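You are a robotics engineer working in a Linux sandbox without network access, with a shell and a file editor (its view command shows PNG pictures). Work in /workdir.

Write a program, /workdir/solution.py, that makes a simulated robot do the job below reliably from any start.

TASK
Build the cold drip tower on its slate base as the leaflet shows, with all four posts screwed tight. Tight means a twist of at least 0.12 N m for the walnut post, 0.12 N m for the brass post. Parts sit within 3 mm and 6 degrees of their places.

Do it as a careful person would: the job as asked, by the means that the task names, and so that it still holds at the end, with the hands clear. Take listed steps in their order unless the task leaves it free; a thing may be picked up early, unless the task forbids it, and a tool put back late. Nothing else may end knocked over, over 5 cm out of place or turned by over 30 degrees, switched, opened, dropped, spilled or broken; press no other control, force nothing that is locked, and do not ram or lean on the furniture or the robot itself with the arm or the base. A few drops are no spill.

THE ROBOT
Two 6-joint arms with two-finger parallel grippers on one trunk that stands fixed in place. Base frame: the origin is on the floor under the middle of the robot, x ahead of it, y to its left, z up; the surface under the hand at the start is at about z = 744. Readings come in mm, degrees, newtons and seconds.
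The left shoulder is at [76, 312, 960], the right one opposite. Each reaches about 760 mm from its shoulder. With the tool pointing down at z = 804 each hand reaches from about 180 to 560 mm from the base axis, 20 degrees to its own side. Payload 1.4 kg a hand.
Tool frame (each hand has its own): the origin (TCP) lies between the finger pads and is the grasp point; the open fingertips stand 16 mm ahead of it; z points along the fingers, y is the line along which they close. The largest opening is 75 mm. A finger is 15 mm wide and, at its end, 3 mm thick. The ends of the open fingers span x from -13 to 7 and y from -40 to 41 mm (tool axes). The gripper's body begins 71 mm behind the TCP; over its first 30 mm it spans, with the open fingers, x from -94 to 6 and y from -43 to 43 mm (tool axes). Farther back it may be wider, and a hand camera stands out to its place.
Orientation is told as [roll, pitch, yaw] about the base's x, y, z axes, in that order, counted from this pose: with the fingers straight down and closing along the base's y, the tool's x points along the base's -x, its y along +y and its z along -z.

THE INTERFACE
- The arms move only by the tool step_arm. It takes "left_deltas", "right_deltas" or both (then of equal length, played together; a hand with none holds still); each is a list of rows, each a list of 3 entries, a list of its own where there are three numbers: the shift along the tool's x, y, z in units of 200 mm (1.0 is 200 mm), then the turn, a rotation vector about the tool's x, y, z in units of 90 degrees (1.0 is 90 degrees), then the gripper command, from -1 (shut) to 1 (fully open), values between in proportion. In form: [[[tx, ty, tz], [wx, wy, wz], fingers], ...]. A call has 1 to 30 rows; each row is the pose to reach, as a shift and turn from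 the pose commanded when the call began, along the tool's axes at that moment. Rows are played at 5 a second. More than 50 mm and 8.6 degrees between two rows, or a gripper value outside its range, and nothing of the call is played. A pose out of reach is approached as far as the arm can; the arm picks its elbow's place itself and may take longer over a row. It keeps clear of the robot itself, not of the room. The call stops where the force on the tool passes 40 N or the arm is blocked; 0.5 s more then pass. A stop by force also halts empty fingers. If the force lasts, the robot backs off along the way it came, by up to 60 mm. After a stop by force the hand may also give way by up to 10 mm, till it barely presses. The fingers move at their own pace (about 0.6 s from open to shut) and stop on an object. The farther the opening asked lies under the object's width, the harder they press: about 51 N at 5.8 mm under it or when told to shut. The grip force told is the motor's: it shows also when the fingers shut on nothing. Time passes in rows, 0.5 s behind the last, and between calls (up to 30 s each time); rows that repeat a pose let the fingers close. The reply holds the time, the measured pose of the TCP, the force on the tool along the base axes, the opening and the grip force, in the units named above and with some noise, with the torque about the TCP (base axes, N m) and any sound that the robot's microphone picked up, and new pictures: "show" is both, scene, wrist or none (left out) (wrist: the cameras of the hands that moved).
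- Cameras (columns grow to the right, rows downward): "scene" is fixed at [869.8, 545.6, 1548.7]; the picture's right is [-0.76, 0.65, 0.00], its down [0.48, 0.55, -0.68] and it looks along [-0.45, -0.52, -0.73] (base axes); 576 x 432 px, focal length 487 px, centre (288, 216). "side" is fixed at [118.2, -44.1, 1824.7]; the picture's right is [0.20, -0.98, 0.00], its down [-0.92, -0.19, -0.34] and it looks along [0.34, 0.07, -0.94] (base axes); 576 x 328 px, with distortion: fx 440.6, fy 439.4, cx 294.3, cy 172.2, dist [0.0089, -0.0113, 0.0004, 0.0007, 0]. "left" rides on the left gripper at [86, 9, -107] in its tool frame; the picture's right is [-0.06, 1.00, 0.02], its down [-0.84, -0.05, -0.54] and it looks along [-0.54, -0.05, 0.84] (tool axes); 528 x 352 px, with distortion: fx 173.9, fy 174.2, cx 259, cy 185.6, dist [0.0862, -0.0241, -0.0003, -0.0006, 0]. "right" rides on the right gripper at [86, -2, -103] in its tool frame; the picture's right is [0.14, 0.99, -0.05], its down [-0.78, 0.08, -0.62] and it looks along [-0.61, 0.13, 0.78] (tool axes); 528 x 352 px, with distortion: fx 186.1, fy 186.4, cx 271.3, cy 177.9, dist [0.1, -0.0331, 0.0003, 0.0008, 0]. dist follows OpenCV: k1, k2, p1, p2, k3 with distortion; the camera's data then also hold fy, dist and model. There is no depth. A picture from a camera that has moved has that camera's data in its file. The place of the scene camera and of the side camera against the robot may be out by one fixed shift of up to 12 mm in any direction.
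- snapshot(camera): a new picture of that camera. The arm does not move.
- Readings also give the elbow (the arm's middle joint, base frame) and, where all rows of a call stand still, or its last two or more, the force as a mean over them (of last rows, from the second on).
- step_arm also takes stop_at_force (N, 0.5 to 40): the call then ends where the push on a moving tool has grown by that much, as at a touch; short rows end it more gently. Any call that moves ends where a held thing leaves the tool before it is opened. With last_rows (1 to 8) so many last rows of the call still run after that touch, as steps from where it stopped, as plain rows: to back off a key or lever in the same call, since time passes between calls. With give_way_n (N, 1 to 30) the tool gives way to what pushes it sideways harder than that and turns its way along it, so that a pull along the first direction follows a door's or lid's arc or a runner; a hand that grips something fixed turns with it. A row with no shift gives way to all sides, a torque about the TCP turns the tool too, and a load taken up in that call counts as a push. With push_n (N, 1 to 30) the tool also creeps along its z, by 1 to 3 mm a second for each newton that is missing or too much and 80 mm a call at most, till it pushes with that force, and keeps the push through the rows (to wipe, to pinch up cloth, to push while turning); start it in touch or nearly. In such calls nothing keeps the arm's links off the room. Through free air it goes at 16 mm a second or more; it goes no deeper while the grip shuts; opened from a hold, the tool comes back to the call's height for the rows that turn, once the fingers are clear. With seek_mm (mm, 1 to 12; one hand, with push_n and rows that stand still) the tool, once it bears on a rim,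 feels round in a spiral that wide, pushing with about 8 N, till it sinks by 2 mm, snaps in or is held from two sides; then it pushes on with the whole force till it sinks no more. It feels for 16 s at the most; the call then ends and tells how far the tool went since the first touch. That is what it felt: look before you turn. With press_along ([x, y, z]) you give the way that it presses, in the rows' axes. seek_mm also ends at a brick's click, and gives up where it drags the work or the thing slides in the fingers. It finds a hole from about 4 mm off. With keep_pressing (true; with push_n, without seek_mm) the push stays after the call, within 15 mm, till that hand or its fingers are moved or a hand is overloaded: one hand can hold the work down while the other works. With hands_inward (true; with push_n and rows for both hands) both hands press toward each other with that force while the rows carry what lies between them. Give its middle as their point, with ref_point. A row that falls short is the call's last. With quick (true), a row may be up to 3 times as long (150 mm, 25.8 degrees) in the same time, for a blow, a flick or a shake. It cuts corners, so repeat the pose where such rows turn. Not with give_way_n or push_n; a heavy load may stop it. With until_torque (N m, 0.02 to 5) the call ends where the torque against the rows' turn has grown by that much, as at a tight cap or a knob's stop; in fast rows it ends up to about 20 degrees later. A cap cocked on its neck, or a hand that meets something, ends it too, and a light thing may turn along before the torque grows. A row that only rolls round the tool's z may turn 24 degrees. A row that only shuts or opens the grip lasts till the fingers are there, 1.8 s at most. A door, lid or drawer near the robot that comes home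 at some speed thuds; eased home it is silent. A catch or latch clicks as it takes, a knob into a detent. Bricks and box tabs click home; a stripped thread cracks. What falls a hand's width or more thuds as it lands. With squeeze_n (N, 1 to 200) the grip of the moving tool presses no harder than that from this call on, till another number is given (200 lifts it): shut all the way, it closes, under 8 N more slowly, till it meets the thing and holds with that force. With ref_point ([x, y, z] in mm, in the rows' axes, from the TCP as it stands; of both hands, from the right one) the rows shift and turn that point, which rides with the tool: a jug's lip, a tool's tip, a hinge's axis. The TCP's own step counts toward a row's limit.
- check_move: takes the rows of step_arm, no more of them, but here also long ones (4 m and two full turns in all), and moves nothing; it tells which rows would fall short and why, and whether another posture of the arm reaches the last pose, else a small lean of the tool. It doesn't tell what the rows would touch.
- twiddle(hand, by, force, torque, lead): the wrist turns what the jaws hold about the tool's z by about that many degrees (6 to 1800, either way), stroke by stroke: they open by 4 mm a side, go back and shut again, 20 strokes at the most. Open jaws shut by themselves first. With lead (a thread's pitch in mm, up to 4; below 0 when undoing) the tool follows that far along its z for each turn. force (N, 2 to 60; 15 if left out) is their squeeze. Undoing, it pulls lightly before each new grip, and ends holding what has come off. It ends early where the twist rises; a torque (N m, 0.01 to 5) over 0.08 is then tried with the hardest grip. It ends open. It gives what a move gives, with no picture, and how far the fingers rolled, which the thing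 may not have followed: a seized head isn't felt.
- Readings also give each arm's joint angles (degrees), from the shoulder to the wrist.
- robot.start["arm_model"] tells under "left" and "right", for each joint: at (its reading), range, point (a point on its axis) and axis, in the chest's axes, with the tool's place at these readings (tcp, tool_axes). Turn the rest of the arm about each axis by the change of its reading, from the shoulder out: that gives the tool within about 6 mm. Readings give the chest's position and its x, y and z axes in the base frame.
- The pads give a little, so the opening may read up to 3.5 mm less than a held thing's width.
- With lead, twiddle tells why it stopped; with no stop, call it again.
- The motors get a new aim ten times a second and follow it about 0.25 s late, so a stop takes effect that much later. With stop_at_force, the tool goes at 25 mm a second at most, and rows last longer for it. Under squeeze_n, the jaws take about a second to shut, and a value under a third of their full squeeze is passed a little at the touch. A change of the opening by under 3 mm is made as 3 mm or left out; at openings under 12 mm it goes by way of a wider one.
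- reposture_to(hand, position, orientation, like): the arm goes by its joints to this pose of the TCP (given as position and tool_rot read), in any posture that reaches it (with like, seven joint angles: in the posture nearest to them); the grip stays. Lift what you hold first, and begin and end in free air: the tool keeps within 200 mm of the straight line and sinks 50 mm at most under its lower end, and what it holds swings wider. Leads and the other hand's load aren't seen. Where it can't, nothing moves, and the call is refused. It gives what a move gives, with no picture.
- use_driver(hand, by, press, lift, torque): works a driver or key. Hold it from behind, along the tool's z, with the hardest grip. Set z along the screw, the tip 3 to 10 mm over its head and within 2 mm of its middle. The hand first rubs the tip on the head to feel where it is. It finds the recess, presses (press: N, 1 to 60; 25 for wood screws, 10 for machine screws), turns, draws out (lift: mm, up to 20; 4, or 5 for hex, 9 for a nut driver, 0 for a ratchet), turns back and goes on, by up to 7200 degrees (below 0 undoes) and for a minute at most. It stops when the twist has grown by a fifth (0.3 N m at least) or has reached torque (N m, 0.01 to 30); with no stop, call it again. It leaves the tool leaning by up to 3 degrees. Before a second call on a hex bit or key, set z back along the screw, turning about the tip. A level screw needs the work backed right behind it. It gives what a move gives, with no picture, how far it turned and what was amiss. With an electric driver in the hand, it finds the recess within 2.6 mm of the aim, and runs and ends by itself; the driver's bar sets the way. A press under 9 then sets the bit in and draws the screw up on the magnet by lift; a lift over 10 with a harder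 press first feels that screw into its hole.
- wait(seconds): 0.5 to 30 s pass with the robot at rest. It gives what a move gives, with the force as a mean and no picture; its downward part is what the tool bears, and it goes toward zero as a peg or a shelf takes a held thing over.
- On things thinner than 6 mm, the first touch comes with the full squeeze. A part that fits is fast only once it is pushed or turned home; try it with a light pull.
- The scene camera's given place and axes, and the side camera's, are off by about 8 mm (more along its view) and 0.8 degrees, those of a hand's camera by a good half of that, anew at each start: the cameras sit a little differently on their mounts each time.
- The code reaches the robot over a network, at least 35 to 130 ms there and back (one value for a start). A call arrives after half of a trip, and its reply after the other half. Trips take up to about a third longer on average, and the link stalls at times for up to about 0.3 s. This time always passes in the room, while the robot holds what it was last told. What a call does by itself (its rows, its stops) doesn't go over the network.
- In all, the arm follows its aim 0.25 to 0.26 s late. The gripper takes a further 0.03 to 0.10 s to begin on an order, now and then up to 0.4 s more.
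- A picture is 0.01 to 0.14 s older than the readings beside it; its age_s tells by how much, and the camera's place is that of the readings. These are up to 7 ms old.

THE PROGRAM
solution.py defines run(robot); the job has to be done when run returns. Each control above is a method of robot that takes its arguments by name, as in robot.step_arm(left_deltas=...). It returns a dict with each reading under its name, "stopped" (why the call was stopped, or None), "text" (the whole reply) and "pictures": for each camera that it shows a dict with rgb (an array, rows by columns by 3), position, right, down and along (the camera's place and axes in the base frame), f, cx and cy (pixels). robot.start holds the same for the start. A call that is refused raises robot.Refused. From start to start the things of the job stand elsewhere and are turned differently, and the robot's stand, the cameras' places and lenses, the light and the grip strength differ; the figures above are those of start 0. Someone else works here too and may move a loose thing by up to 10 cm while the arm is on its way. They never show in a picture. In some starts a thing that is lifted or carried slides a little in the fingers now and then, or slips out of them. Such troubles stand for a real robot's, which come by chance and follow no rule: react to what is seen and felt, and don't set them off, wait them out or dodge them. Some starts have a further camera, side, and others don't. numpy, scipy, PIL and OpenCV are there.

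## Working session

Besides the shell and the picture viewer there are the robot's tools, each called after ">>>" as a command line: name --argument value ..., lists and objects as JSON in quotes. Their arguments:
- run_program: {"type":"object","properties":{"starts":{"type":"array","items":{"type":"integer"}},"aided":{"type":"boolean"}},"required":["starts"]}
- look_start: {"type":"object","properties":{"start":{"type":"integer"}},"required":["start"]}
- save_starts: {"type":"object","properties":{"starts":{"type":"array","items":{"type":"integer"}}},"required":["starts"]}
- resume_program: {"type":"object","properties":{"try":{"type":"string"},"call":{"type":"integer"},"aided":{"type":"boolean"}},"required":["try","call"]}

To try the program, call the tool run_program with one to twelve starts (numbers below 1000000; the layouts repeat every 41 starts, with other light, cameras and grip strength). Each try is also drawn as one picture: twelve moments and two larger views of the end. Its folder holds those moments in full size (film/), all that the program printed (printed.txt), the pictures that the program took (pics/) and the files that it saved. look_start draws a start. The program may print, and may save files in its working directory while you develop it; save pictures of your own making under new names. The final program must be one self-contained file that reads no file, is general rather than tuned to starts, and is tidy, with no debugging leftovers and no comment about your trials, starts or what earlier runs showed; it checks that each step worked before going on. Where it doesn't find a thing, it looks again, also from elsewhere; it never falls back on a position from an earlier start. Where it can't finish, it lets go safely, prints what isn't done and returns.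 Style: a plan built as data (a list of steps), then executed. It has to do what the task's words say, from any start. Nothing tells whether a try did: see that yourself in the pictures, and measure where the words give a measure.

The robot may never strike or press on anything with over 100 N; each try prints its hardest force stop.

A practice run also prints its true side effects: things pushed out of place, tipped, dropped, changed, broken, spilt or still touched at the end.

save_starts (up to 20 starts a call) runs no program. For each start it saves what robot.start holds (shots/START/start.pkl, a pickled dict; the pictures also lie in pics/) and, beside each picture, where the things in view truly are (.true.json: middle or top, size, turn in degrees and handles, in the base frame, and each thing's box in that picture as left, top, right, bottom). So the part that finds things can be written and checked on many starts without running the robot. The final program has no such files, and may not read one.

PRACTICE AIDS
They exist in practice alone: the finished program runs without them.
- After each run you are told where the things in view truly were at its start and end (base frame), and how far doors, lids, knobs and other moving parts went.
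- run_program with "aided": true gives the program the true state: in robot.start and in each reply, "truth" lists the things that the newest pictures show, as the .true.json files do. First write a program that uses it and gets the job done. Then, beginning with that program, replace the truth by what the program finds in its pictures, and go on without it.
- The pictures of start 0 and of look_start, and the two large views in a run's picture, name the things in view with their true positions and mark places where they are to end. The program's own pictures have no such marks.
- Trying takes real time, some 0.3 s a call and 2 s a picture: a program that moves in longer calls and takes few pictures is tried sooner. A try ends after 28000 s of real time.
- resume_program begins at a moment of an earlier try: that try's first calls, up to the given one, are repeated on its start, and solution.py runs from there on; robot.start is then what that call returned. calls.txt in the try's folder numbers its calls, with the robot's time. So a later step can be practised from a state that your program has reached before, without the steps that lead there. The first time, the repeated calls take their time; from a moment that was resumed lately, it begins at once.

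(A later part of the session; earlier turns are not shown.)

```bash
cd /workdir; cat src/d_finding.py
```

```text
# ----------------------------------------------------------------- finding

CELL = 4.0
AREA_LOW, AREA_HIGH = np.array([120.0, -680.0]), np.array([760.0, 680.0])
AREA = np.stack(np.meshgrid(*map(np.arange, AREA_LOW, AREA_HIGH, (CELL, CELL)), indexing="ij"), axis=-1)
DIRECTIONS = 12
LEAST_SCORE, SURE_SCORE = 0.2, 0.38
FOUND_SPREAD = (2, 2, 2, 3, 3, 2)
HELD_SLIDE, SEAT_SLIDE = np.array([2, 0.5, 6, 1, 10, 1]), np.array([4, 4, 6, 6, 6, 2])
GROPING_COST = 0.008


def at_height(spots, z):
    return np.concatenate([spots, np.full(spots.shape[:-1] + (1,), z)], axis=-1)


def on_map(raster, points):
    index = np.clip(np.rint((points[..., :2] - AREA_LOW) / CELL), 0, np.array(raster.shape) - 1).astype(int)
    return raster[index[..., 0], index[..., 1]]


def opened(mask, width):
    """The mask without its parts that are narrower than this."""
    disc = cv2.getStructuringElement(cv2.MORPH_ELLIPSE, (round(width / CELL) | 1,) * 2)
    return cv2.morphologyEx(mask.astype(np.uint8), cv2.MORPH_OPEN, disc)


def depth_within(mask):
    return CELL * (cv2.distanceTransform(mask, cv2.DIST_L2, 3) - cv2.distanceTransform(1 - mask, cv2.DIST_L2, 3))


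def in_batches(function, rows):
    return np.concatenate([function(batch) for batch in np.array_split(rows, len(rows) // 1500 + 1)])


def tint(rgb):
    level = np.log(np.maximum(rgb, 0) + 8)
    return np.stack([level.mean(axis=-1), level[..., 0] - level[..., 1], level[..., 1] - level[..., 2]], axis=-1)


def likeness(tints, colour):
    """How well tints match a colour; those of the ground count less, unless the colour is itself like them."""
    spread, *shades = np.array(COLOURS[colour], np.float32)
    match = np.exp(-0.2 * np.min([np.square((tints - shade) / spread).sum(axis=1) for shade in shades], axis=0))
    if colour in ("table", "board", "cork", "glass"):
        return match
    return match - 0.8 * np.clip(np.maximum(likeness(tints, "table"), likeness(tints, "board")) - match / 2, 0, match)


def table_grey(views, height):
    """The tint of the bare table in one camera's views."""
    spots = at_height(AREA[30:-20:3, 50:-40:3], height)
    tints = []
    for view in views:
        pixels, seen = view.sees(spots)
        tints.append(tint(view.lookup(view.smooth, pixels[seen])))
    tints = np.concatenate(tints)
    warmth = tints[:, 1] + tints[:, 2]
    cool = tints[warmth < np.percentile(warmth, 15) + 0.12]
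    return np.r_[np.percentile(cool[:, 0], 60), np.median(cool[:, 1:], axis=0)]


def triangulate(matches):
    points = []
    for first, second, a, b in matches:
        a, b, line = rotated(first.pose, a), rotated(second.pose, b), second.eye - first.eye
        normal = np.cross(a, b)
        depth = np.sum(np.cross(line, b) * normal, axis=1) / norm(normal) ** 2
        good = (norm(normal) > 0.25) & (np.abs(unit(normal) @ line) < 2) & (depth > 150)
        points.append((first.eye + a * depth[:, None])[good])
    return np.concatenate(points)


def edge_maps(view):
    """The edges' strength and direction, and at half size their spread-out strength for each direction."""
    image = cv2.GaussianBlur(view.smooth, (0, 0), 0.6)
    dx, dy = cv2.Sobel(image, -1, 1, 0) / 8, cv2.Sobel(image, -1, 0, 1) / 8
    xx, xy, yy = (dx * dx).sum(axis=2), (dx * dy).sum(axis=2), (dy * dy).sum(axis=2)
    size, angle = np.sqrt(xx + yy), np.arctan2(2 * xy, xx - yy) / 2
    strength = size ** 2 / (size ** 2 + 8) * np.sqrt(size / (cv2.dilate(size, np.ones((7, 7), np.uint8)) + 1e-6))
    disc = cv2.getStructuringElement(cv2.MORPH_ELLIPSE, (5, 5))
    spread = [cv2.dilate(strength * cv2.pow(np.cos(angle - np.float32(k * np.pi / DIRECTIONS)), 10), disc)[::2, ::2]
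              for k in range(DIRECTIONS)]
    return np.float16(np.dstack([strength, angle])), np.uint8(255 * np.array(spread))


class Finder:
    """Searches a set of views for parts, by their colours and outlines."""

    SAMPLES = 48

    def __init__(self, world, views):
        self.world, self.views = world, views
        self.maps = {view: edge_maps(view) for view in views}
        self.rasters, self.outlines = {}, {}
        self.random = np.random.default_rng(0)
        for view in views:
            world.aim(view)

    @staticmethod
    def nearness(view, points):
        return 1 / (1 + (norm(points - view.eye) / (view.focus[0] + 200)) ** 6)

    def raster(self, colour, height):
        """For each cell of the table's area, how well the views agree on this colour at this height."""
        level = round(height / CELL)
        if (colour, level) not in self.rasters:
            spots = at_height(AREA, level * CELL).reshape(-1, 3)
            votes, total = np.zeros((2, len(spots)), np.float32)
            for view in self.views:
                weights = self.nearness(view, spots)
                cells = np.flatnonzero(weights > 0.08)
                pixels, seen = view.sees(spots[cells])
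                cells, tints = cells[seen], tint(view.lookup(view.smooth, pixels[seen])) - self.world.greys[view.hand]
                votes[cells] += weights[cells] * likeness(tints, colour)
                total[cells] += weights[cells]
            self.rasters[colour, level] = np.float16(votes / (total + 0.1)).reshape(AREA.shape[:2])
        return self.rasters[colour, level]

    def colour_scores(self, shape, poses):
        scores = np.ones(len(poses))
        for colour, spots in shape.paint:
            points = placed(poses, spots * self.world.scale)
            levels, found = np.rint(points[..., 2] / CELL), np.zeros(points.shape[:2])
            for level in np.unique(levels):
                found[levels == level] = on_map(self.raster(colour, level * CELL), points[levels == level])
            scores *= found.mean(axis=1) ** (1 / len(shape.paint))
        return scores

    def ground_scores(self, shape, middles):
        """How likely a place is: away from foreign things, and for a small part with plain ground around it."""
        world = self.world
        if world.top is None or not shape.round:
            return np.ones(len(middles))
        scores = np.where(on_map(world.foreign, middles), 0.35, 1)
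        if shape.height < 30:
            ground = np.maximum(self.raster("table", world.table), self.raster("board", world.table + BOARD.height))
            circles = middles[:, None, :2] + turn(EZ, np.arange(0, 360, 20))[:, :2, 0] * (shape.radius + 12)
            shown = np.where(norm(circles - world.base.pose[:2, 3]) < 90, 0.5, on_map(ground, circles))
            scores *= np.minimum(shown.mean(axis=1) / 0.4, 1)
        return scores

    def _outline(self, shape, way):
        """An even choice of a shape's edge points and tangents, as seen from one direction."""
        if (shape, way) not in self.outlines:
            eye = unit(np.array(way, float)) * 320
            samples, seen = shape.outline(eye[None])
            point, tangent, first, second = np.moveaxis(samples[seen], 1, 0)
            across = np.cross(tangent, unit(eye - point))
            border = np.sum(across * first, axis=1) * np.sum(across * second, axis=1) > 0
            share = np.cumsum(norm(across) * np.where(border, 1, 0.4))
            chosen = np.searchsorted(share, (np.arange(self.SAMPLES) + 0.5) / self.SAMPLES * share[-1])
            self.outlines[shape, way] = np.r_[point[chosen], (point + 0.5 * tangent)[chosen]]
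        return self.outlines[shape, way]

    def _strengths(self, view, pixels, across, spread):
        sharp, wide = self.maps[view]
        if spread:
            column, row = np.moveaxis(np.rint(pixels / 2).astype(int), -1, 0)
            return wide[np.rint(across * DIRECTIONS / 180).astype(int) % DIRECTIONS, row, column] / 255
        found = view.lookup(sharp, pixels)
        return found[..., 0] * np.cos(found[..., 1] - across * RAD) ** 10

    def edge_scores(self, shape, poses, spread):
        votes, total = np.zeros((2, len(poses)))
        middles = placed(poses, EZ * shape.height / 2)
        for view in self.views:
            weights = self.nearness(view, middles)
            near = np.flatnonzero((weights > 0.12) & view.project(middles)[1])
            if len(near) == 0:
                continue
            eyes = np.einsum("nij,ni->nj", poses[near, :3, :3], view.eye - poses[near, :3, 3])
            ways = np.rint(unit(eyes) * 7).astype(int)
            _, first, index = np.unique(ways @ (400, 20, 1), return_index=True, return_inverse=True)
            outlines = np.array([self._outline(shape, tuple(way)) for way in ways[first].tolist()])
            pixels, seen = view.sees(placed(poses[near], outlines[index] * self.world.scale))
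            seen, across = seen[:, :self.SAMPLES], heading(pixels[:, self.SAMPLES:] - pixels[:, :self.SAMPLES]) + 90
            strengths = self._strengths(view, pixels[:, :self.SAMPLES] * seen[..., None], across, spread)
            votes[near] += weights[near] * np.mean(strengths * seen, axis=1)
            total[near] += weights[near] * seen.mean(axis=1)
        return votes / (total + 0.15)

    def _climb(self, shape, poses, freedom):
        """Improve each pose by ever smaller random twists about the part's middle."""
        middle = shift(EZ * shape.height * self.world.scale / 2)
        rests, count = poses[:, 2, :3], len(poses)
        for size, spread in ((1, 1), (1, 1), (0.6, 1), (0.6, 0), (0.4, 0), (0.3, 0), (0.2, 0), (0.12, 0)):
            twists = self.random.normal(size=(count, 40, 6)) * freedom * size
            twists[:, 0] = 0
            tried = twisted((poses @ middle)[:, None], twists) @ inverse(middle)
            scores = self.edge_scores(shape, tried.reshape(-1, 4, 4), spread).reshape(count, -1)
            scores -= 0.05 * norm(tried[..., 2, :3] - rests[:, None])
            poses = tried[np.arange(count), scores.argmax(axis=1)]
        return poses, scores.max(axis=1)

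    def _apart(self, shape, poses, others):
        """Which poses keep the part out of the other things."""
        scale = self.world.scale
        spots = np.concatenate([spots for _, spots in shape.paint] + [[EZ * shape.height / 2]])
        points, apart = placed(poses, spots * scale), np.ones(len(poses), bool)
        for thing in others:
            local = placed(inverse(self.world.pose_of(thing)), points) / scale
            extent = np.abs(thing.shape.edges[:, 0, :2]).max(axis=0)
            inside = (np.all(np.abs(local[..., :2]) < extent, axis=-1) & (norm(local[..., :2]) < thing.shape.radius)
                      & (local[..., 2] > -12) & (local[..., 2] < (thing.shape.height + 6 if thing.shape.round else 16)))
            apart &= inside.mean(axis=1) < 0.25
        return apart

    def search(self, shape, attitude, levels, others, where=None):
        """The best (score, pose) pairs of a shape resting in this attitude on one of the levels."""
        lying = is_lying(attitude)
        turns = turn(EZ, np.arange(0, 360, 20) if lying else [0] if shape.round else np.arange(0, 180, 6))
        coarse = 1 if shape.round and shape.radius < 20 else 2
        spots = AREA[::coarse, ::coarse].reshape(-1, 2)
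        if self.world.top is not None:
            spots = spots[on_map(self.world.top, spots) > -CELL]
        if self.world.clutter is not None:
            spots = spots[self.world.clutter.query(at_height(spots, self.world.table + 30))[0] > 36]
        if where is not None:
            spots = spots[norm(spots - where[:2]) < 170]
        poses, scores, most = np.zeros((0, 4, 4)), np.zeros(0), 15000 if len(turns) == 1 else 4000
        grounds = self.ground_scores(shape, spots)
        spots, grounds = spots[grounds > 0.25], grounds[grounds > 0.25]
        for level, turning in product(levels, turns):
            tried = shift(at_height(spots, level)) @ turning @ attitude
            found = in_batches(lambda batch: self.colour_scores(shape, batch), tried) * grounds
            likely = np.flatnonzero(found > (scores[-1] if len(scores) == most else 0.2))
            likely = likely[in_batches(lambda batch: self._apart(shape, batch, others), tried[likely])]
            poses, scores = np.r_[poses, tried[likely]], np.r_[scores, found[likely]]
            order = np.argsort(-scores)[:most]
            poses, scores = poses[order], scores[order]
        if len(poses) == 0:
            return []
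        poses = poses[scores > 0.5 * scores[0]]
        scores = in_batches(lambda batch: self.edge_scores(shape, batch, 1), poses) * np.sqrt(scores[:len(poses)])
        marks = placed(poses, np.array([(0, 0, 0), (0, 0, min(shape.height, 30))])).reshape(-1, 6)
        peaks = []
        while len(peaks) < 10 and scores.max() > 0:
            peaks.append(scores.argmax())
            scores[norm(marks - marks[peaks[-1]]) < 11] = 0
            scores[norm(marks - marks[peaks[-1]]) < 40] *= 0.9
        tilt = min(6, 250 / shape.radius) * (lying or 20 < shape.radius < 100)
        freedom = (2.5, 2.5, 1.5, tilt, tilt, 6 * lying if shape.round else 2)
        poses, scores = self._climb(shape, poses[peaks], np.array(freedom))
        grounds = self.ground_scores(shape, placed(poses, EZ * shape.height / 2))
        scores *= np.sqrt(self.colour_scores(shape, poses) * grounds) * self._apart(shape, poses, others)
        scores *= np.minimum(poses[:, 2, :3] @ attitude[2, :3] / 0.89, 1) ** 3
        return [(scores[k], poses[k]) for k in np.argsort(-scores)]

    def grope(self, thing, spread, axes):
        """Move a thing to where its outline fits best, within a wide spread about its believed pose."""
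        carrier = self.world.carrier(thing, self.views[0].postures)
        frame, best = shift(thing.pose[:3, 3]) @ axes, np.zeros(6)
        start = inverse(frame) @ thing.pose
        for size, blurred in ((1, 1), (0.5, 1), (0.25, 1), (0.12, 0), (0.06, 0)):
            draws = best + size * np.r_[np.zeros((1, 6)), self.random.normal(size=(int(200 + 1500 * size), 6))]
            tried = frame @ twisted(np.eye(4), draws * spread) @ start
            index = np.argmax(self.edge_scores(thing.shape, carrier @ tried, blurred) - GROPING_COST * norm(draws) ** 2)
            best, thing.pose = draws[index], tried[index]

    def find(self, shape, least_score, where=None):
        """The pose of the likeliest part of this shape that the world does not hold yet."""
        world = self.world
        others = [t for t in world.things if not t.holder and (t.shape is BOARD) == (shape is BOARD)]
        others += [t for t in world.phantoms if t.shape is shape]
        levels = [world.table] + [world.table + BOARD.height * world.scale] * (shape is not BOARD)
        if where is not None and norm(where[:2] - world.base.pose[:2, 3]) < 150:
            levels += [world.pose_of(t)[2, 3] + 2 * t.shape.box[2] * world.scale
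                       for t in others if not t.shape.round and (t.parent or t is world.base)]
        found = self.search(shape, np.eye(4), levels, others, where)
        if shape.slender and not (found and found[0][0] > SURE_SCORE):
            found += self.search(shape, lying_attitude(shape, world.scale), levels, others, where)
        score, pose = max(found, key=lambda pair: pair[0], default=(0, None))
        return pose if score > least_score else None

    def map_table(self):
        """Note how far each spot lies within the table's top and within bare table, and where wide foreign things are."""
        world = self.world
        bare = opened(self.raster("table", world.table) > 0.4, 20)
        _, patches, figures, _ = cv2.connectedComponentsWithStats(bare)
        sizes, covered = figures[:, cv2.CC_STAT_AREA], np.zeros_like(bare)
        bare *= sizes[patches] > 0.1 * sizes[1:].max()
        for thing in world.things:
            corners = (placed(thing.pose, thing.shape.edges[:, 0] * world.scale)[:, :2] - AREA_LOW) / CELL
            cv2.fillConvexPoly(covered, cv2.convexHull(np.rint(corners[:, ::-1]).astype(np.int32)), 1)
        top = cv2.fillConvexPoly(np.zeros_like(bare), cv2.convexHull(cv2.findNonZero(bare | covered)), 1)
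        world.top, world.bare = depth_within(top), depth_within(bare)
        world.foreign = (depth_within(opened(top > (bare | covered), 84)) > -14) & (covered == 0)


def lying_attitude(shape, scale):
    return shift(EZ * 0.95 * shape.radius * scale) @ turn(EY, 90) @ shift(-EZ * shape.height * scale / 2)


def find_base(finder, rough_height):
    """Locate the base, and with it the table's height and the size of the parts."""
    world, found = finder.world, []
    for world.scale in (0.94, 1.0, 1.06):
        found += [(score, world.scale, pose)
                  for score, pose in finder.search(BASE, np.eye(4), rough_height + np.arange(-28, 5, 8), [])]
    score, world.scale, pose = max(found, key=lambda entry: entry[0], default=(0, 1.0, None))
    if score < SURE_SCORE:
        raise Failed("the slate base was not found")
    world.base = world.add(BASE, aligned(pose, EZ), (3, 3, 3, 0.05, 0.05, 2))
    Adjustment(world, finder.views).fit_edges([world.base], rounds=3)


def seat_on_supports(world, things):
    """Tell the model that the parts which seem to stand or lie flat on the table or a board do so."""
    adjustment, terms = Adjustment(world, []), []
    for thing in things:
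        under = [t for t in world.things if t.shape is BOARD and t is not thing
                 and np.abs(placed(inverse(t.pose), thing.pose[:3, 3]))[:2].max() < BOARD.box[0] * world.scale]
        support, rise = (under[0], BOARD.height * world.scale) if under else (world.base, 0)
        shape, axis, lying = thing.shape, thing.pose[:3, 2], is_lying(thing.pose)
        lever = lying * world.scale * (axis * shape.height / 2 - EZ * shape.radius)
        miss = np.r_[support.pose[2, 3] + rise - thing.pose[2, 3] - lever[2], np.cross(axis, EZ)[:2] / RAD]
        if abs(miss[0]) < 4 + 2 * lying and (lying or lean(thing.pose) * RAD * shape.radius < 2.5):
            links = np.zeros((3, len(adjustment.gone)))
            links[:, thing.slot] = twist_transfer(np.zeros(3), lever)[2:5]
            links[0, support.slot.start + 2] = -1
            weights = np.diag(np.array((1, np.inf, np.inf) if lying else (0.7, 0.1, 0.1)) ** -2)
            terms.append((links, weights, weights @ miss))
    adjustment.apply(adjustment.solve(terms))


def find_parts(finder, shapes, where=None):
    """Add those of the shapes to the world that the views show, the plainest first; near one place, only plain ones."""
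    world, things, shapes = finder.world, [], sorted(shapes, key=lambda s: (s is SERVER, -s.radius * s.height))
    for least_score in (SURE_SCORE, LEAST_SCORE) if where is None else (SURE_SCORE,):
        for shape in list(shapes):
            pose = finder.find(shape, least_score, where)
            if pose is not None:
                things.append(world.add(shape, pose, FOUND_SPREAD))
                shapes.remove(shape)
    Adjustment(world, finder.views).fit_edges(things)
    seat_on_supports(world, things)


def find_base_again(finder):
    """Locate the base after it has been shifted, with all that stands on it."""
    world, old = finder.world, finder.world.base.pose
    score, pose = (finder.search(BASE, np.eye(4), [world.table], [], old[:3, 3]) + [(0, None)])[0]
    if score < LEAST_SCORE:
        raise Failed("the slate base was not found")
    turned = (heading(pose[:, 0]) - heading(old[:, 0]) + 90) % 180 - 90
    world.base.pose = twisted(old, np.r_[(pose - old)[:2, 3], 0, 0, 0, turned])
    world.loosen(world.base.slot, 6 * LOOSE_DRIFT)
    Adjustment(world, finder.views).fit_edges([world.base], rounds=3)


def shown_shares(sightings, leniency=0.15):
    """For each thing that the views should show, how much of its expected outline they do show.

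    The share exceeds that in the worst view by no more than the leniency.
    """
    shares = {}
    for thing, found in sightings.items():
        weights, supports = np.array([s.trust.sum() for s in found]), np.array([s.support for s in found])
        if weights.sum() > 6:
            shares[thing] = np.min(supports[weights > 12] + leniency, initial=weights @ supports / weights.sum())
    return shares


def tell_ends(world, views, thing):
    """Turn a lying thing end for end if the views show it better that way."""
    fits = []
    for pose in (thing.pose, thing.pose @ shift(EZ * thing.shape.height * world.scale) @ turn(EX, 180)):
        earlier = Adjustment(world, views)
        world.reset(thing, pose, FOUND_SPREAD)
        fits.append((shown_shares(Adjustment(world, views).fit_edges([thing], rounds=3), 1).get(thing, 0), thing.pose))
        earlier.undo()
    world.reset(thing, max(fits, key=lambda fit: fit[0])[1], FOUND_SPREAD)
    Adjustment(world, views).fit_edges([thing])
    seat_on_supports(world, [thing])


def unsettle(world, views, thing):
    """Allow that a thing has slid in the fingers or in its seat, or has been pushed along the table."""
    if not (thing.holder or thing.seat):
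        return world.loosen((world.base if thing.parent else thing).slot, 7 * LOOSE_DRIFT)
    spread, axes = SEAT_SLIDE, np.eye(4)
    if thing.holder:
        tilt = heading(-world.carrier(thing, views[0].postures)[2, [2, 0]])
        spread, axes = HELD_SLIDE, shift(-thing.pose[:3, 3]) @ turn(EY, tilt)
    Finder(world, views).grope(thing, spread, axes)
    world.loosen(thing.slot, spread / 3, axes)


def track(world, views, things, wanted, least_share):
    """Fit the things to the views; returns the shown shares.

    Where wanted things are missed, the fit is tried with more doubt about the arms, then about those things.
    """
    world.drift(things, views[0].postures)
    steady = [t for t in things if not t.holder and not t.seat]
    adjustment = Adjustment(world, views)
    first = shown_shares(adjustment.fit_edges(things, steady))
    missed = [t for t in wanted if first.get(t, 1) < least_share + (0.25 if t.holder else 0.1)]
    if not missed:
        return first
    for doubt, moved in ((2.5, []), (0.5, missed)):
        adjustment.undo()
        for slot in world.quirk_slots.values():
            world.loosen(slot, doubt * QUIRK_SPREAD)
        for thing in moved:
            unsettle(world, views, thing)
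        shares = shown_shares(Adjustment(world, views).fit_edges(things, [t for t in steady if t not in moved], rounds=3))
        if sum(shares.get(t, 0) - max(first[t] + 0.08, least_share + (0.1 if t.holder else 0)) for t in missed) > 0:
            return shares
    adjustment.undo()
    Adjustment(world, views).fit_edges([t for t in things if first.get(t, 1) >= least_share], steady)
    return first


def find_clutter(world, points):
    """Those feature points that crowd above the table and belong to no part, such as the leaflet's."""
    points = points[(points[:, 2] > world.table + 25) & (points[:, 0] > 200)]
    for thing in world.things:
        points = points[thing.shape.distance(placed(inverse(thing.pose), points) / world.scale) > 30]
    points = np.unique(np.rint(points / 8), axis=0) * 8
    return cKDTree(points[cKDTree(points).query_ball_point(points, 30, return_length=True) > 8])


def survey(world, views, shapes):
    """Calibrate arms and cameras on the first views, and find everything on the table."""
    for hand in SIDE:
        fit_mount(world, [view for view in views if view.hand == hand])
    matches = match_features(world, views)
    Adjustment(world, views).fit_features(matches)
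    points = triangulate(matches)
    rough_height = np.percentile(points[(np.abs(points[:, :2] - (400, 0)) < (200, 420)).all(axis=1), 2], 20)
    for hand in SIDE:
        world.greys[hand] = table_grey([view for view in views if view.hand == hand], rough_height - BOARD.height)
    finder = Finder(world, views)
    find_base(finder, rough_height)
    find_parts(finder, [BOARD, BOARD])
    finder.map_table()
    find_parts(finder, shapes + [HOLDER])
    world.pegs = np.array([t.pose[:2, 3] for t in world.things if t.shape in (WALNUT_POST, BRASS_POST, FINIAL)])
    world.clutter = find_clutter(world, points)
```

```bash
cd /workdir; cat src/h_looking.py src/g_plan.py; sed -n 318,345p src/c_vision.py
```

```text
# ----------------------------------------------------------------- looking

# Places in free air from which the left hand surveys the table: x, y, z, azimuth and tilt.
LOOKOUTS = [(270, 440, 945, 0, 0), (400, 450, 940, -20, 5), (490, 400, 940, -60, 10), (480, 260, 940, 0, 20),
            (520, 330, 940, 60, 15), (370, 250, 940, 40, 0), (260, 250, 940, 0, -5), (260, 60, 940, -10, 0),
            (380, 60, 940, -70, 0), (470, 100, 940, 40, 10), (520, 60, 1000, -30, 45), (450, 150, 1080, -50, 40)]
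REST = (260, 460, 1000, 30, 0)
LEAST_SHARE, GONE_SHARE = 0.5, 0.3
NEAR = 140.0


def lookout(hand, x, y, z, azimuth, tilt):
    return tool_pose((x, y * SIDE[hand], z), azimuth * SIDE[hand], tilt)


class Watcher:
    """Brings the hand cameras to where they see something, and keeps the world model true."""

    def __init__(self, world, arms, planner):
        self.world, self.arms, self.planner = world, arms, planner
        self.least_share = LEAST_SHARE
        self.forgotten, self.doubted = [], []

    def route(self, hand, pose):
        return self.planner.route(hand, backward(self.world.stands[hand], pose))

    def go(self, hand, pose, make_way=True):
        """Travel to a pose; if there is no free way, the other arm makes way first."""
        corners = self.route(hand, pose) or self.route(hand, pose)
        if corners:
            self.arms.travel(hand, corners)
        elif make_way:
            self.go(OTHER[hand], lookout(OTHER[hand], *REST), make_way=False)
            self.go(hand, pose, make_way=False)
        else:
            raise Failed(f"no free way was found for the {hand} arm")

    def park(self, hand):
        rest = lookout(hand, *REST)
        if norm(twist_between(self.arms.tool(hand), rest)) > 45:
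            self.go(hand, rest)
        if self.arms.openings[hand] < FULL_OPENING and hand in self.free_hands():
            self.arms.grip(hand, FULL_OPENING)

    def free_hands(self):
        return [hand for hand in SIDE if all(thing.holder != hand for thing in self.world.things)]

    def middle(self, thing):
        return placed(self.world.pose_of(thing, self.arms.postures), EZ * thing.shape.height * self.world.scale / 2)

    def survey(self, shapes):
        views = []
        for hand in sorted(SIDE, key=lambda hand: -self.arms.tool(hand)[2, 3]):
            tool = self.arms.tool(hand)
            self.arms.glide(hand, raised(tool, max(0, 960 - tool[2, 3])), lookout(hand, *REST), step=30)
        for hand, place in product(SIDE, LOOKOUTS + [REST]):
            with suppress(Failed):
                self.arms.glide(hand, lookout(hand, *place), step=35)
            views.append(self.arms.look(hand))
        survey(self.world, views, shapes)
        self.world.covariance *= 4

    def watch(self, hand, target, eyes, steepness, lowest=75, other_way=()):
        """Bring a camera to see the target, clear of the other hand's way; returns whether that was possible."""
        other = OTHER[hand]
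        joints = [self.arms.joints(other)] + [backward(self.world.stands[other], pose) for pose in other_way]
        other_arm = self.planner.balls_at(other, np.array(joints)).reshape(-1, 4)
        for _ in range(3):
            viewpoint = self.planner.viewpoint(hand, target, other_arm, eyes, steepness, lowest)
            corners = viewpoint is not None and self.planner.route(hand, viewpoint)
            if corners:
                self.arms.travel(hand, corners)
                return True
        return False

    def observe(self, hands, wanted):
        """Take pictures and fit the wanted things and their neighbours; returns the shown shares."""
        things = [t for t in self.world.things if t in wanted
                  or norm((self.middle(t) - self.middle(wanted[0]))[:2]) < NEAR + t.shape.radius]
        return track(self.world, [self.arms.look(hand) for hand in hands], things, wanted, self.least_share)

    def expect(self, hands, wanted):
        """The same, but the wanted things have to be there; returns the least of their shares."""
        shares = self.observe(hands, wanted)
        for thing in wanted:
            if shares.get(thing, 1) < self.least_share - (0.15 if thing.holder or thing.parent else 0):
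                raise Missed(thing)
        return min(shares.get(thing, 1) for thing in wanted)

    def examine(self, thing):
        """Look afresh at a thing that has been put on another, from two sides at once."""
        self.world.loosen(thing.slot, (1.5, 1.5, 2, 2, 2, 1))
        hands = []
        for hand in self.free_hands():
            eyes = [(self.arms.tool(side) @ self.world.mounts[side])[:3, 3] for side in SIDE]
            if self.watch(hand, self.middle(thing), eyes, 20):
                hands.append(hand)
        self.expect(hands or self.free_hands(), [thing, thing.parent])

    def gauge(self, thing):
        """Measure from above, from many sides, where a thing stands on the tower."""
        views = self.look_around(self.middle(thing), (80, 60, 70), 130)
        things = [t for t in self.world.things if t.parent or t is self.world.base]
        if not views or track(self.world, views, things, [thing], self.least_share).get(thing, 0) < self.least_share - 0.15:
            raise Missed(thing)

    def look_around(self, target, steepnesses, lowest):
        views, hands = [], self.free_hands()
        for hand in hands:
            self.park(hand)
        for hand in hands:
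            if target[1] * SIDE[hand] > -200 or len(hands) == 1:
                for steepness in steepnesses:
                    if self.watch(hand, target, [view.eye for view in views], steepness, lowest):
                        views.append(self.arms.look(hand))
                self.park(hand)
        return views

    def look_everywhere(self):
        views = []
        for hand in self.free_hands():
            self.park(hand)
        for hand in self.free_hands():
            for place in LOOKOUTS + self.planner.random.uniform(-1, 1, (len(LOOKOUTS), 5)) * (30, 60, 10, 30, 5):
                joints = backward(self.world.stands[hand], lookout(hand, *place))
                if (self.planner.room(hand, joints) > 3
                        and self.planner.clearance(hand, joints, self.planner.tool_balls(hand)) > 1.5 * TRAVEL_GAP):
                    self.go(hand, lookout(hand, *place))
                    views.append(self.arms.look(hand))
            self.park(hand)
        return views

    def forget(self, thing):
        """Take a thing out of the world; a place that has misled twice is passed over from then on."""
        self.world.things.remove(thing)
        ghost = Thing(thing.shape, self.world.pose_of(thing, self.arms.postures), thing.slot)
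        if any(t.shape is ghost.shape and norm((t.pose - ghost.pose)[:3, 3]) < 12 for t in self.forgotten):
            self.world.phantoms.append(ghost)
        self.forgotten.append(ghost)

    def seek(self, shapes, where=None):
        """Look for parts around a place, or all over the table."""
        if where is None:
            views = self.look_everywhere()
        else:
            views = self.look_around(np.r_[where[:2], self.world.table + 30], (75, 45, 60, 45), 170)
        if views and shapes == [BASE]:
            find_base_again(Finder(self.world, views))
        elif views:
            standing = [t for t in self.world.things if not t.holder]
            Adjustment(self.world, views).fit_edges(standing, standing)
            find_parts(Finder(self.world, views), shapes, where)

    def look_across(self, thing, hand):
        """See a lying thing from its side, which shows at which end its foot is."""
        where, axis, views = self.middle(thing), thing.pose[:3, 2], []
        self.park(OTHER[hand])
        for steepness in (85, 65, 45):
            if self.watch(hand, where, [where + axis], steepness, lowest=100):
                views.append(self.arms.look(hand))
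        if views:
            tell_ends(self.world, sorted(views, key=lambda view: abs(unit(view.eye - where) @ axis))[:2], thing)

    def inspect(self, thing, hand, eyes, loose):
        """Whether a part is where it is believed to be; it and its loose neighbours are sought anew if not."""
        where, shares, evidence = self.middle(thing), {}, 0
        least = (LEAST_SHARE + self.least_share) / 2 + (-0.03 if thing.shape.clear or thing.shape.mouth else 0.07)
        for other in loose:
            self.world.loosen(other.slot, (0.7, 0.7, 0.3, 0.1, 0.1, 0.3))
        for looker, steepness in ((hand, 45), (hand, 70), (OTHER[hand], 45), (hand, 45)):
            self.park(OTHER[looker])
            if self.watch(looker, where, eyes, steepness, lowest=100):
                shares = self.observe([looker], [thing])
                eyes = [self.arms.views[looker].eye]
                evidence += max(shares.get(thing, 0) - least, -0.07)
            if not -0.18 < evidence < 0.1:
                break
        there = evidence > 0
        if there and is_lying(thing.pose) and not thing.seat:
            self.look_across(thing, looker)
        gone = [t for t in loose
                if (not there if t is thing else shares.get(t, 1) < GONE_SHARE and t not in self.doubted)]
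        for other in gone:
            self.forget(other)
        if gone:
            known = list(self.world.things)
            self.seek([other.shape for other in gone], where)
            found = [t.shape for t in self.world.things if t not in known]
            kept = [t for t in gone if t is not thing and t.shape not in found]
            self.world.things += kept
            self.doubted += kept
        return there
# -------------------------------------------------------------------- plan

@dataclass(frozen=True)
class Step:
    """Put a part on earlier ones, at x and z in their frames; the other figures are those of a Seat."""
    name: str
    shape: Shape
    on: list
    x: float
    z: float
    entry: float
    clear: float = 0.0
    drop: float = 0.0
    snug: bool = False
    screwed: bool = False


PLAN = [
    Step("cork coaster", COASTER, ["base"], 0, BASE_TOP, 3.5, drop=4),
    Step("first walnut post", WALNUT_POST, ["base"], WALNUT_X, BASE_TOP, 11, drop=4, screwed=True),
    Step("second walnut post", WALNUT_POST, ["base"], -WALNUT_X, BASE_TOP, 11, drop=4, screwed=True),
    Step("glass server", SERVER, ["cork coaster"], 0, COASTER.height, 0),
    Step("long deck", LONG_DECK, ["first walnut post", "second walnut post"], 0, WALNUT_TOP, 10.5),
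    Step("first brass post", BRASS_POST, ["long deck"], BRASS_X, DECK_TOP, 11, drop=4, screwed=True),
    Step("second brass post", BRASS_POST, ["long deck"], -BRASS_X, DECK_TOP, 11, drop=4, screwed=True),
    Step("lower seat ring", RING, ["long deck"], 0, DECK_TOP - 7.8, 7.8, drop=5),
    Step("amber glass", AMBER_GLASS, ["lower seat ring"], 0, RING.height - 14, 14),
    Step("white filter", FILTER, ["amber glass"], 0, GLASS_FLOOR, AMBER_GLASS.height - GLASS_FLOOR, snug=True),
    Step("drip spreader", SPREADER, ["amber glass"], 0, AMBER_GLASS.height - 5.6, 5.6, drop=3),
    Step("short deck", SHORT_DECK, ["first brass post", "second brass post"], 0, BRASS_TOP, 23),
    Step("upper seat ring", RING, ["short deck"], 0, DECK_TOP - 7.8, 7.8, drop=5),
    Step("blue glass", BLUE_GLASS, ["upper seat ring"], 0, RING.height - 14, 14),
    Step("drip nozzle", NOZZLE, ["blue glass"], 0, GLASS_FLOOR - 26, 26, BLUE_GLASS.height - GLASS_FLOOR + 26, drop=17),
    Step("walnut cover", COVER, ["blue glass"], 0, BLUE_GLASS.height - 6, 6),
    Step("first finial", FINIAL, ["first brass post"], 0, BRASS_TOP + DECK_TOP, 11, drop=3),
    Step("second finial", FINIAL, ["second brass post"], 0, BRASS_TOP + DECK_TOP, 11, drop=3),
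]
        return terms @ self.errors[hand] + self.familiarity(hand, joints) * self.quirks[hand]

    def true_joints(self, hand, posture):
        return posture.joints + self.offsets(hand, posture.joints, posture.terms) + posture.slack

    def frames(self, hand, posture):
        return link_frames(self.stands[hand], self.true_joints(hand, posture))

    def tool(self, hand, posture):
        return self.frames(hand, posture)[6]

    def carrier(self, thing, postures=None):
        """The frame in which a thing's pose is kept."""
        if thing.holder:
            return self.tool(thing.holder, postures[thing.holder])
        return self.pose_of(thing.parent, postures) if thing.parent else np.eye(4)

    def pose_of(self, thing, postures=None):
        return self.carrier(thing, postures) @ thing.pose

    def goal(self, seat):
        """The pose of a seat; between two supports it lies along their line."""
        poses = [self.pose_of(support) @ seat.pose for support in seat.supports]
        if len(poses) == 1:
            return aligned(poses[0], rotated(aligned(self.pose_of(seat.supports[0]), EZ), seat.pose[:3, 2]))
        return shift(np.mean(poses, axis=0)[:3, 3]) @ turn(EZ, heading((poses[0] - poses[1])[:3, 3]))

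    def solids(self, shape, pose):
```

```bash
cd /workdir; cat src/i_building.py
```

```text
# ---------------------------------------------------------------- building

ATTEMPTS = 14
FEELING = [1.0, 1.8, 1.4, 2.4, 1.8, 3.0]
HOVER = 8.0
MOST_LOAD = 36.0
CLEAR_SHARE = 0.56
MOST_TURNS = 7
LIGHT_SQUEEZE, FIRM_SQUEEZE = 17, 42
TIGHT_TWIST, AMPLE_TWIST = 0.13, 0.16


class Builder:
    """Carries out the steps of the plan."""

    def __init__(self, robot):
        self.world = World(robot.start)
        self.arms = Arms(robot, self.world)
        self.planner = Planner(self.world, self.arms)
        self.watcher = Watcher(self.world, self.arms, self.planner)
        self.built = {}
        self.grasp = None

    def begin(self):
        self.watcher.survey([step.shape for step in PLAN])
        self.built["base"] = base = self.world.base
        if base.pose[0, 0] < 0:
            base.pose = base.pose @ turn(EZ, 180)

    def carry_out(self, step):
        """Do one step; each failure is followed by a fresh and somewhat different attempt."""
        failures, mended = [], 0
        for _ in range(ATTEMPTS):
            self.planner.whim = min(len(failures), 4)
            self.watcher.least_share = LEAST_SHARE - 0.03 * min(len(failures), 5)
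            try:
                if len(failures) > mended:
                    mended = len(failures)
                    self.recover(failures)
                if step.name not in self.built:
                    self.bring(step)
                if step.name in self.built:
                    if step.screwed:
                        self.screw(step)
                    return
            except Failed as failure:
                failures.append(failure)
        raise failures[-1] if failures else Failed(f"no hand can bring the {step.name} to its place")

    def seat_of(self, step):
        """The step's seat; where no fit guides the part, it lies halfway from its support's middle to the tower's."""
        scale, supports = self.world.scale, [self.built[name] for name in step.on]
        place = np.array([step.x, 0, step.z]) * scale
        if not step.entry:
            place[:2] += inverse(supports[0].pose)[:2, 3] / 2
        return Seat(supports, shift(place), step.entry * scale, step.clear * scale, step.drop, step.snug,
                    leeway=1.4 + 0.2 * self.planner.whim, probe=12 if step.screwed else 7)

    def loose(self):
        return [t for t in self.world.things if t.shape in GRIPS and t not in self.built.values()]

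    def misfit(self, thing, seat):
        """How far a thing is beside and above a seat, and by what angle it is askew."""
        pose = inverse(self.world.goal(seat)) @ self.world.pose_of(thing, self.arms.postures)
        offset = rotated(self.world.goal(seat), pose[:3, 3])
        turned = 0 if thing.shape.round else abs((heading(pose[:, 0]) + 90) % 180 - 90)
        return norm(offset[:2]), offset[2], max(lean(pose), turned)

    def is_seated(self, thing, seat, proud=0.0, strictness=1.0):
        beside, above, askew = strictness * (self.misfit(thing, seat) - proud * EY)
        return (beside < (3.2 if seat.entry else seat.leeway + 0.2)
                and -(6 + proud) * strictness < above < max(2.5, 0.12 * seat.entry) and askew < 4.5)

    def bring(self, step):
        """Carry the step's part to its seat or to a resting place on the way, or set aside a part that hinders this."""
        seat = self.seat_of(step)
        spares = [self.seat_of(later) for later in PLAN[PLAN.index(step) + 1:][:1] if later.shape is step.shape]
        grasp = self.grasp or self.choose(step.shape, seat, spares)
        thing, proud = grasp.thing, step.drop if step.screwed else 0
        if self.grasp:
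            self.put()
        elif thing.seat and thing.seat.snug and not self.is_seated(thing, seat):
            grasp.seat = seat
            self.take(grasp)
            self.press_home([grasp.hand])
        elif not self.is_seated(thing, seat, proud):
            self.lift(self.take(grasp))
            self.put()
        final = grasp.seat.supports == seat.supports and norm((grasp.seat.pose - seat.pose)[:3, 3]) < 5
        if final and not seat.entry:
            self.attach(thing, seat, 0, (2, 2, 0.3, 0.1, 0.1, 0.1), sure=False)
            self.watcher.gauge(thing)
        elif final:
            for strictness in (2, 1.4):
                if not self.is_seated(thing, seat, proud, strictness):
                    self.watcher.examine(thing)
        if thing.shape is not step.shape:
            self.world.reset(thing, self.world.pose_of(thing), FOUND_SPREAD)
        elif self.is_seated(thing, seat, proud):
            self.built[step.name] = thing
            self.attach(thing, seat, 0, (0.7, 0.7, 0.4 + proud / 2, 0.2, 0.2, 0.4))
            thing.pose = raised(thing.pose, proud)
        elif final:
            raise Failed(f"the {step.name} does not sit in its place")

    def inspect(self, grasp):
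        eye = (self.world.pose_of(grasp.thing) @ grasp.way[0] @ self.world.mounts[grasp.hand])[:3, 3]
        return self.watcher.inspect(grasp.thing, grasp.hand, [eye], self.loose())

    def choose(self, shape, seat, spares):
        """A grasp of a loose part of this shape, or of one in its way, that has just been seen from nearby."""
        for _ in range(4):
            things = [t for t in self.loose() if t.shape is shape]
            if not things:
                self.watcher.seek([shape])
                if all(t.shape is not shape for t in self.loose()):
                    self.world.phantoms = []
                    break
                continue
            grasp = max((self.planner.grasp(t, seat, spares) for t in things),
                        key=lambda grasp: grasp.merit + 100 * bool(grasp.thing.seat))
            if self.inspect(grasp):
                aside = self.planner.clearing(grasp.thing, [t for t in self.loose() if t is not grasp.thing])
                if not aside:
                    return self.planner.grasp(grasp.thing, seat, spares)
                if self.inspect(aside):
                    return self.planner.grasp(aside.thing, aside.seat)
        raise Failed(f"the {shape.name} was not found")

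    def take(self, grasp):
        """Close the fingers on a thing; returns the tool's way out with it."""
        world, arms, thing, hand, grip = self.world, self.arms, grasp.thing, grasp.hand, grasp.grip
        if not np.isfinite(grasp.merit):
            raise Failed(f"no hand can take the {thing.shape.name} to its place")

        def stance(back=0.0):
            return backed(world.pose_of(thing) @ grasp.way[0], back)

        def miss():
            return twist_between(np.eye(4), inverse(arms.tool(hand)) @ stance())

        self.watcher.park(OTHER[hand])
        arms.grip(hand, grip.opening(world.scale, PICK_SPARE))
        self.watcher.go(hand, stance(BACK))
        self.watcher.expect([hand], [thing])
        arms.glide(hand, stance(BACK - 12), stance(16))
        arms.settle(hand, stance(16), learning=0.3)
        self.watcher.expect([hand], [thing])
        arms.glide(hand, stance(10), stance(), step=4)
        for rise, allowed in ((0, 1.5), (0, 2.2), (0, 3.5), (2, 3.5), (2, 4.5)):
            arms.settle(hand, raised(stance(), rise))
            if norm((raised(stance(), rise) - arms.tool(hand))[:3, 3]) < allowed and miss()[2] < 3 + self.planner.whim / 2:
                break
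        else:
            raise Failed(f"the fingers did not get round the {thing.shape.name}")
        width = arms.grip(hand, 0, squeeze_n=grip.squeeze)
        if abs(width - grip.width * world.scale) > 4:
            raise Failed(f"the fingers did not close on the {thing.shape.name}")
        way = world.pose_of(thing) @ grasp.way
        held = twisted(np.eye(4), miss() * (1, 0, 1, 0, 1, 0)) @ inverse(grasp.way[0])
        spread = (1.5, 1.2, 1.5, 4, 2, 3) if grip.aside else (1.5, 0.6, 1.5, 1, 2.5, 1)
        world.reset(thing, held, spread, shift(EZ * grip.bite - held[:3, 3]), holder=hand)
        self.grasp = grasp
        return way

    def lift(self, way):
        self.arms.glide(self.grasp.hand, *way[1:], step=5)
        self.check_grip()
        self.watcher.expect([self.grasp.hand], [self.grasp.thing])

    def is_gripping(self):
        return self.arms.postures[self.grasp.hand].opening > self.grasp.grip.width * self.world.scale - 5

    def check_grip(self):
        if not self.is_gripping():
            raise Failed(f"the {self.grasp.thing.shape.name} slipped out of the fingers")

    def tool_for(self, near, height):
        """The tool's pose that brings the held thing to this height over its seat, turned as little as may be from `near`."""
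        thing, goal = self.grasp.thing, raised(self.world.goal(self.grasp.seat), height)
        pose = aligned(near @ thing.pose, goal[:3, 2])
        if not thing.shape.round:
            pose = goal @ turn(EZ, 180 * (pose[:3, 0] @ goal[:3, 0] < 0))
        return shift(goal[:3, 3] - pose[:3, 3]) @ pose @ inverse(thing.pose)

    def look(self, hands, doubt=0.0):
        """Fit the held thing, which may have slid, and its seat; returns the least of their shares."""
        thing = self.grasp.thing
        self.check_grip()
        self.world.loosen(thing.slot, doubt * np.array((1.5, 0.2, 1.5, 0.5, 2, 0.5)), shift(-thing.pose[:3, 3]))
        return self.watcher.expect(hands, [thing] + self.grasp.seat.supports)

    def watch_way(self, hand, seat, way, eyes=()):
        """Bring the other hand to watch this one's way into a seat; returns whether that was possible."""
        return self.watcher.watch(OTHER[hand], raised(self.world.goal(seat), seat.entry + 8)[:3, 3],
                                  [(way[-2] @ self.world.mounts[hand])[:3, 3], *eyes], 25,
                                  other_way=[*way, raised(way[0], 15), backed(way[-1], BACK)])

    def arrive(self, hand, seat, way):
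        """Bring the hand to the start of its way in, and the other hand to watch; returns those that can see."""
        world, watcher, other = self.world, self.watcher, OTHER[hand]
        start = inverse(world.goal(seat)) @ way[0]
        if self.watch_way(hand, seat, way):
            watcher.expect([other], seat.supports)
            corners = watcher.route(hand, world.goal(seat) @ start)
            if corners:
                self.arms.travel(hand, corners)
                return [hand, other]
        watcher.park(other)
        watcher.go(hand, world.goal(seat) @ start)
        return [hand, other] if self.watch_way(hand, seat, way) else [hand]

    def put(self):
        """Lower the held thing into its seat under the eyes of both cameras, or set it down if it is held amiss."""
        arms, hand, seat = self.arms, self.grasp.hand, self.grasp.seat
        way = self.planner.way_in(self.grasp.thing, seat)
        if way is None:
            return self.set_down()
        hands = self.arrive(hand, seat, way)
        self.look(hands, doubt=1)
        if seat.clear:
            way = way @ inverse(way[-1]) @ self.tool_for(way[-1], seat.drop)
            arms.settle(hand, way[0], learning=0.4)
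            self.look(hands)
            arms.glide(hand, *way[1:-2])
        self.press_home(self.enter(way, hands))

    def enter(self, way, hands):
        """Line the held thing up over its seat and feel it in; returns the hands that watch it then."""
        arms, thing, hand, seat = self.arms, self.grasp.thing, self.grasp.hand, self.grasp.seat
        touch, lead = seat.entry or seat.drop, np.zeros(3)

        def tool(height=0.0):
            return self.tool_for(way[-1], touch + height)

        arms.settle(hand, tool(HOVER + 5), learning=0.75)
        unclear = self.look(hands) < CLEAR_SHARE
        for count, radius in enumerate(FEELING):
            arms.settle(hand, tool(HOVER), learning=0.25)
            if (count in (2, 4) or unclear and not count) and self.watch_way(hand, seat, way, [arms.views[OTHER[hand]].eye]):
                hands = [hand, OTHER[hand]]
                self.look(hands, doubt=1)
            self.look(hands)
            if self.misfit(thing, seat)[0] > min(2, seat.leeway + seat.entry):
                arms.settle(hand, tool(HOVER), learning=0.25)
                self.look(hands)
            if seat.entry > seat.drop:
                arms.feel(hand, tool(), HOVER, seat.probe, radius)
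            else:
                arms.lower(hand, shift(lead) @ tool(-seat.entry), seat.entry + HOVER, max(1.5, 0.7 * seat.leeway - seat.drop))
            load = 0
            for _ in range(3 * seat.snug):
                load = arms.lower(hand, tool(), -6, 10, max(load, 0))
            self.look(hands, doubt=0.4)
            if self.has_entered(thing, seat):
                return hands
            miss = self.world.pose_of(thing, arms.postures) - self.world.goal(seat)
            lead[:2] = np.clip(lead[:2] - 0.6 * miss[:2, 3], -3, 3)
        raise Failed(f"the {thing.shape.name} did not go into its place")

    def has_entered(self, thing, seat):
        beside, above, askew = self.misfit(thing, seat)
        above += thing.shape.round * thing.shape.radius * max(0, askew - 3) * RAD
        return (beside < seat.leeway and above < max(2.5, seat.drop + 0.85 * seat.leeway)
                or seat.entry > 0 and beside < 4 and above < max(seat.entry - 3, seat.entry / 2))

    def press_home(self, hands):
        """Bring a thing that has entered its seat all the way down, and let go."""
        arms, thing, hand, seat = self.arms, self.grasp.thing, self.grasp.hand, self.grasp.seat
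        near, load = arms.tool(hand), MOST_LOAD / 3
        for extra in (2, 3, 3, 4, 6, 9) if seat.entry else ():
            above = self.misfit(thing, seat)[1]
            tool = self.tool_for(near, above)
            if seat.snug:
                load = arms.lower(hand, tool, 0, np.clip(above + extra, 1, 20), np.clip(load, 0, MOST_LOAD))
            elif above < 2 or (above < seat.drop + 1.5 and seat.drop > 3.5):
                break
            else:
                arms.lower(hand, tool, 0, min(20, above - seat.drop * (seat.drop > 8)), extra)
            self.look(hands)
        if seat.entry and self.misfit(thing, seat)[1] > max(seat.entry - 4.5, seat.drop + 2.5, 4):
            raise Failed(f"the {thing.shape.name} jams above its place")
        self.let_go(thing, seat)
        arms.glide(hand, backed(arms.tool(hand), BACK), step=6)
        self.watcher.expect(hands, [thing])

    def attach(self, thing, seat, height, spread, sure=True):
        """Note that a thing stands, or is supposed to stand, at this height over a seat."""
        parent = seat.supports[0] if len(seat.supports) == 1 else seat.supports[0].parent
        pose = raised(self.world.goal(seat), height)
        self.world.reset(thing, inverse(self.world.pose_of(parent)) @ pose, spread, parent=parent)
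        thing.seat = None if sure else seat

    def let_go(self, thing, seat):
        hand, above = thing.holder, self.misfit(thing, seat)[1]
        self.arms.grip(hand, self.planner.widest_opening(thing))
        self.arms.droops[hand], self.grasp = DROOP, None
        spread = np.array((1.2, 1.2, 2, 1.5, 1.5, 1)) / (1 + seat.snug)
        self.attach(thing, seat, np.clip(above, 0, 6) / 2, spread, sure=False)

    def screw(self, step):
        """Run a post down in light strokes, each begun with a firm twist, until that twist meets resistance."""
        world, arms, post = self.world, self.arms, self.built[step.name]
        opening = GRIPS[post.shape][0].opening(world.scale, 22)
        hand, holds = self.planner.sweep(post, opening)

        def stroke():
            return shift(world.pose_of(post)[:3, 3]) @ holds

        def look():
            world.loosen(post.slot, (0, 0, 0.8, 0, 0, 0))
            world.loosen(world.base.slot, 2 * LOOSE_DRIFT)
            self.watcher.expect([hand], [post, post.parent])

        def twist():
            arms.follow(hand, stroke()[[1, 2, 2]])
            return arms.reply[hand + "_torque"][2]

        self.watcher.park(OTHER[hand])
        self.watcher.go(hand, backed(stroke()[0], BACK))
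        arms.grip(hand, opening)
        look()
        idle = []
        for _ in range(3):
            arms.glide(hand, stroke()[0])
            idle.append(twist())
        arms.glide(hand, stroke()[0])
        resisted, turned = [], 0
        while sum(felt > AMPLE_TWIST for felt in resisted) < 2 and len(resisted) < 7 and turned < MOST_TURNS * 360:
            look()
            arms.grip(hand, 0, squeeze_n=FIRM_SQUEEZE + 3 * min(sum(felt < AMPLE_TWIST for felt in resisted), 3))
            felt = twist() - np.mean(idle)
            resisted = resisted + [felt] if felt > AMPLE_TWIST / 2 else []
            if not resisted:
                arms.grip(hand, 0, squeeze_n=LIGHT_SQUEEZE)
                arms.follow(hand, stroke()[3:])
            arms.grip(hand, opening)
            back = stroke()[:2 if resisted else -1][::-1]
            arms.follow(hand, back)
            turned += STROKE_STEP * len(back)
        arms.glide(hand, backed(stroke()[0], BACK))
        look()
        self.watcher.examine(post)
        if len(resisted) < 2 or max(resisted) < TIGHT_TWIST or not self.is_seated(post, self.seat_of(step)):
            raise Failed(f"the {step.name} did not come tight")
        self.attach(post, self.seat_of(step), 0, (0.4, 0.4, 0.5, 0.2, 0.2, 0.4))

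    def recover(self, failures):
        """Bring the hands into free air after a failure, and look for what has been lost."""
        world, arms, watcher, failure = self.world, self.arms, self.watcher, failures[-1]
        lost = None
        if self.grasp:
            thing, hand, seat = self.grasp.thing, self.grasp.hand, self.grasp.seat
            arms.grip(hand, 0)
            if not self.is_gripping():
                if self.misfit(thing, seat)[0] < 10:
                    self.attach(thing, seat, 0, (3, 3, 3, 4, 4, 2), sure=False)
                else:
                    lost = thing.shape, watcher.middle(thing)
                    world.things.remove(thing)
                arms.droops[hand], self.grasp = DROOP, None
        for hand in SIDE:
            self.withdraw(hand)
        if lost:
            watcher.seek([lost[0]], lost[1])
        elif isinstance(failure, Missed) and failure.thing in self.built.values():
            if self.grasp:
                watcher.park(self.grasp.hand)
            watcher.seek([BASE], world.base.pose[:3, 3])
        elif isinstance(failure, Missed) and failure.thing in self.loose() and not (self.grasp or failure.thing.seat):
            watcher.forget(failure.thing)
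            watcher.seek([failure.thing.shape], watcher.middle(failure.thing))
        elif self.grasp and len(failures) % 2 == 0:
            self.set_down()

    def withdraw(self, hand):
        arms, planner = self.arms, self.planner
        empty = hand in self.watcher.free_hands()
        if empty and arms.openings[hand] == 0:
            arms.grip(hand, min(FULL_OPENING, arms.postures[hand].opening + RELEASE_SPARE))
        if planner.clearance(hand, arms.joints(hand), planner.tool_balls(hand)) < 8:
            poses = backed(arms.tool(hand), np.linspace(BACK, 8, 7)) if empty else raised(arms.tool(hand), np.linspace(LIFT, 5, 5))
            poses = poses[planner.room(hand, backward(self.world.stands[hand], poses)) > 1]
            if len(poses):
                arms.glide(hand, poses[0], step=6)

    def set_down(self):
        """Put the held thing on any free place: upright, or else lying or leaning so little that it rocks back."""
        thing = self.grasp.thing
        rocking = heading(np.array([thing.shape.height / 2, thing.shape.radius])) / 2
        for leaning, drop in product((0, 90) if thing.shape.slender else (0, rocking, -rocking), (0, 6)):
            for seat in self.planner.resting_places(thing, leaning, drop):
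                if self.planner.way_in(thing, seat) is not None:
                    self.grasp.seat = seat
                    return self.put()
        raise Failed(f"no place was found to set the {thing.shape.name} down")

    def finish(self):
        """Leave the hands empty and clear of the work."""
        for _ in range(3):
            try:
                for hand in SIDE:
                    self.withdraw(hand)
                if self.grasp and self.is_gripping():
                    self.set_down()
                for hand in SIDE:
                    self.watcher.park(hand)
                return
            except Failed as failure:
                print(f"While clearing the hands: {failure}.")


def run(robot):
    builder, steps = Builder(robot), list(PLAN)
    try:
        builder.begin()
        while steps:
            builder.carry_out(steps[0])
            steps.pop(0)
    except Failed as failure:
        print(f"Stopped, because {failure}. Not done: {', '.join(step.name for step in steps)}.")
    if builder.built:
        builder.finish()
```

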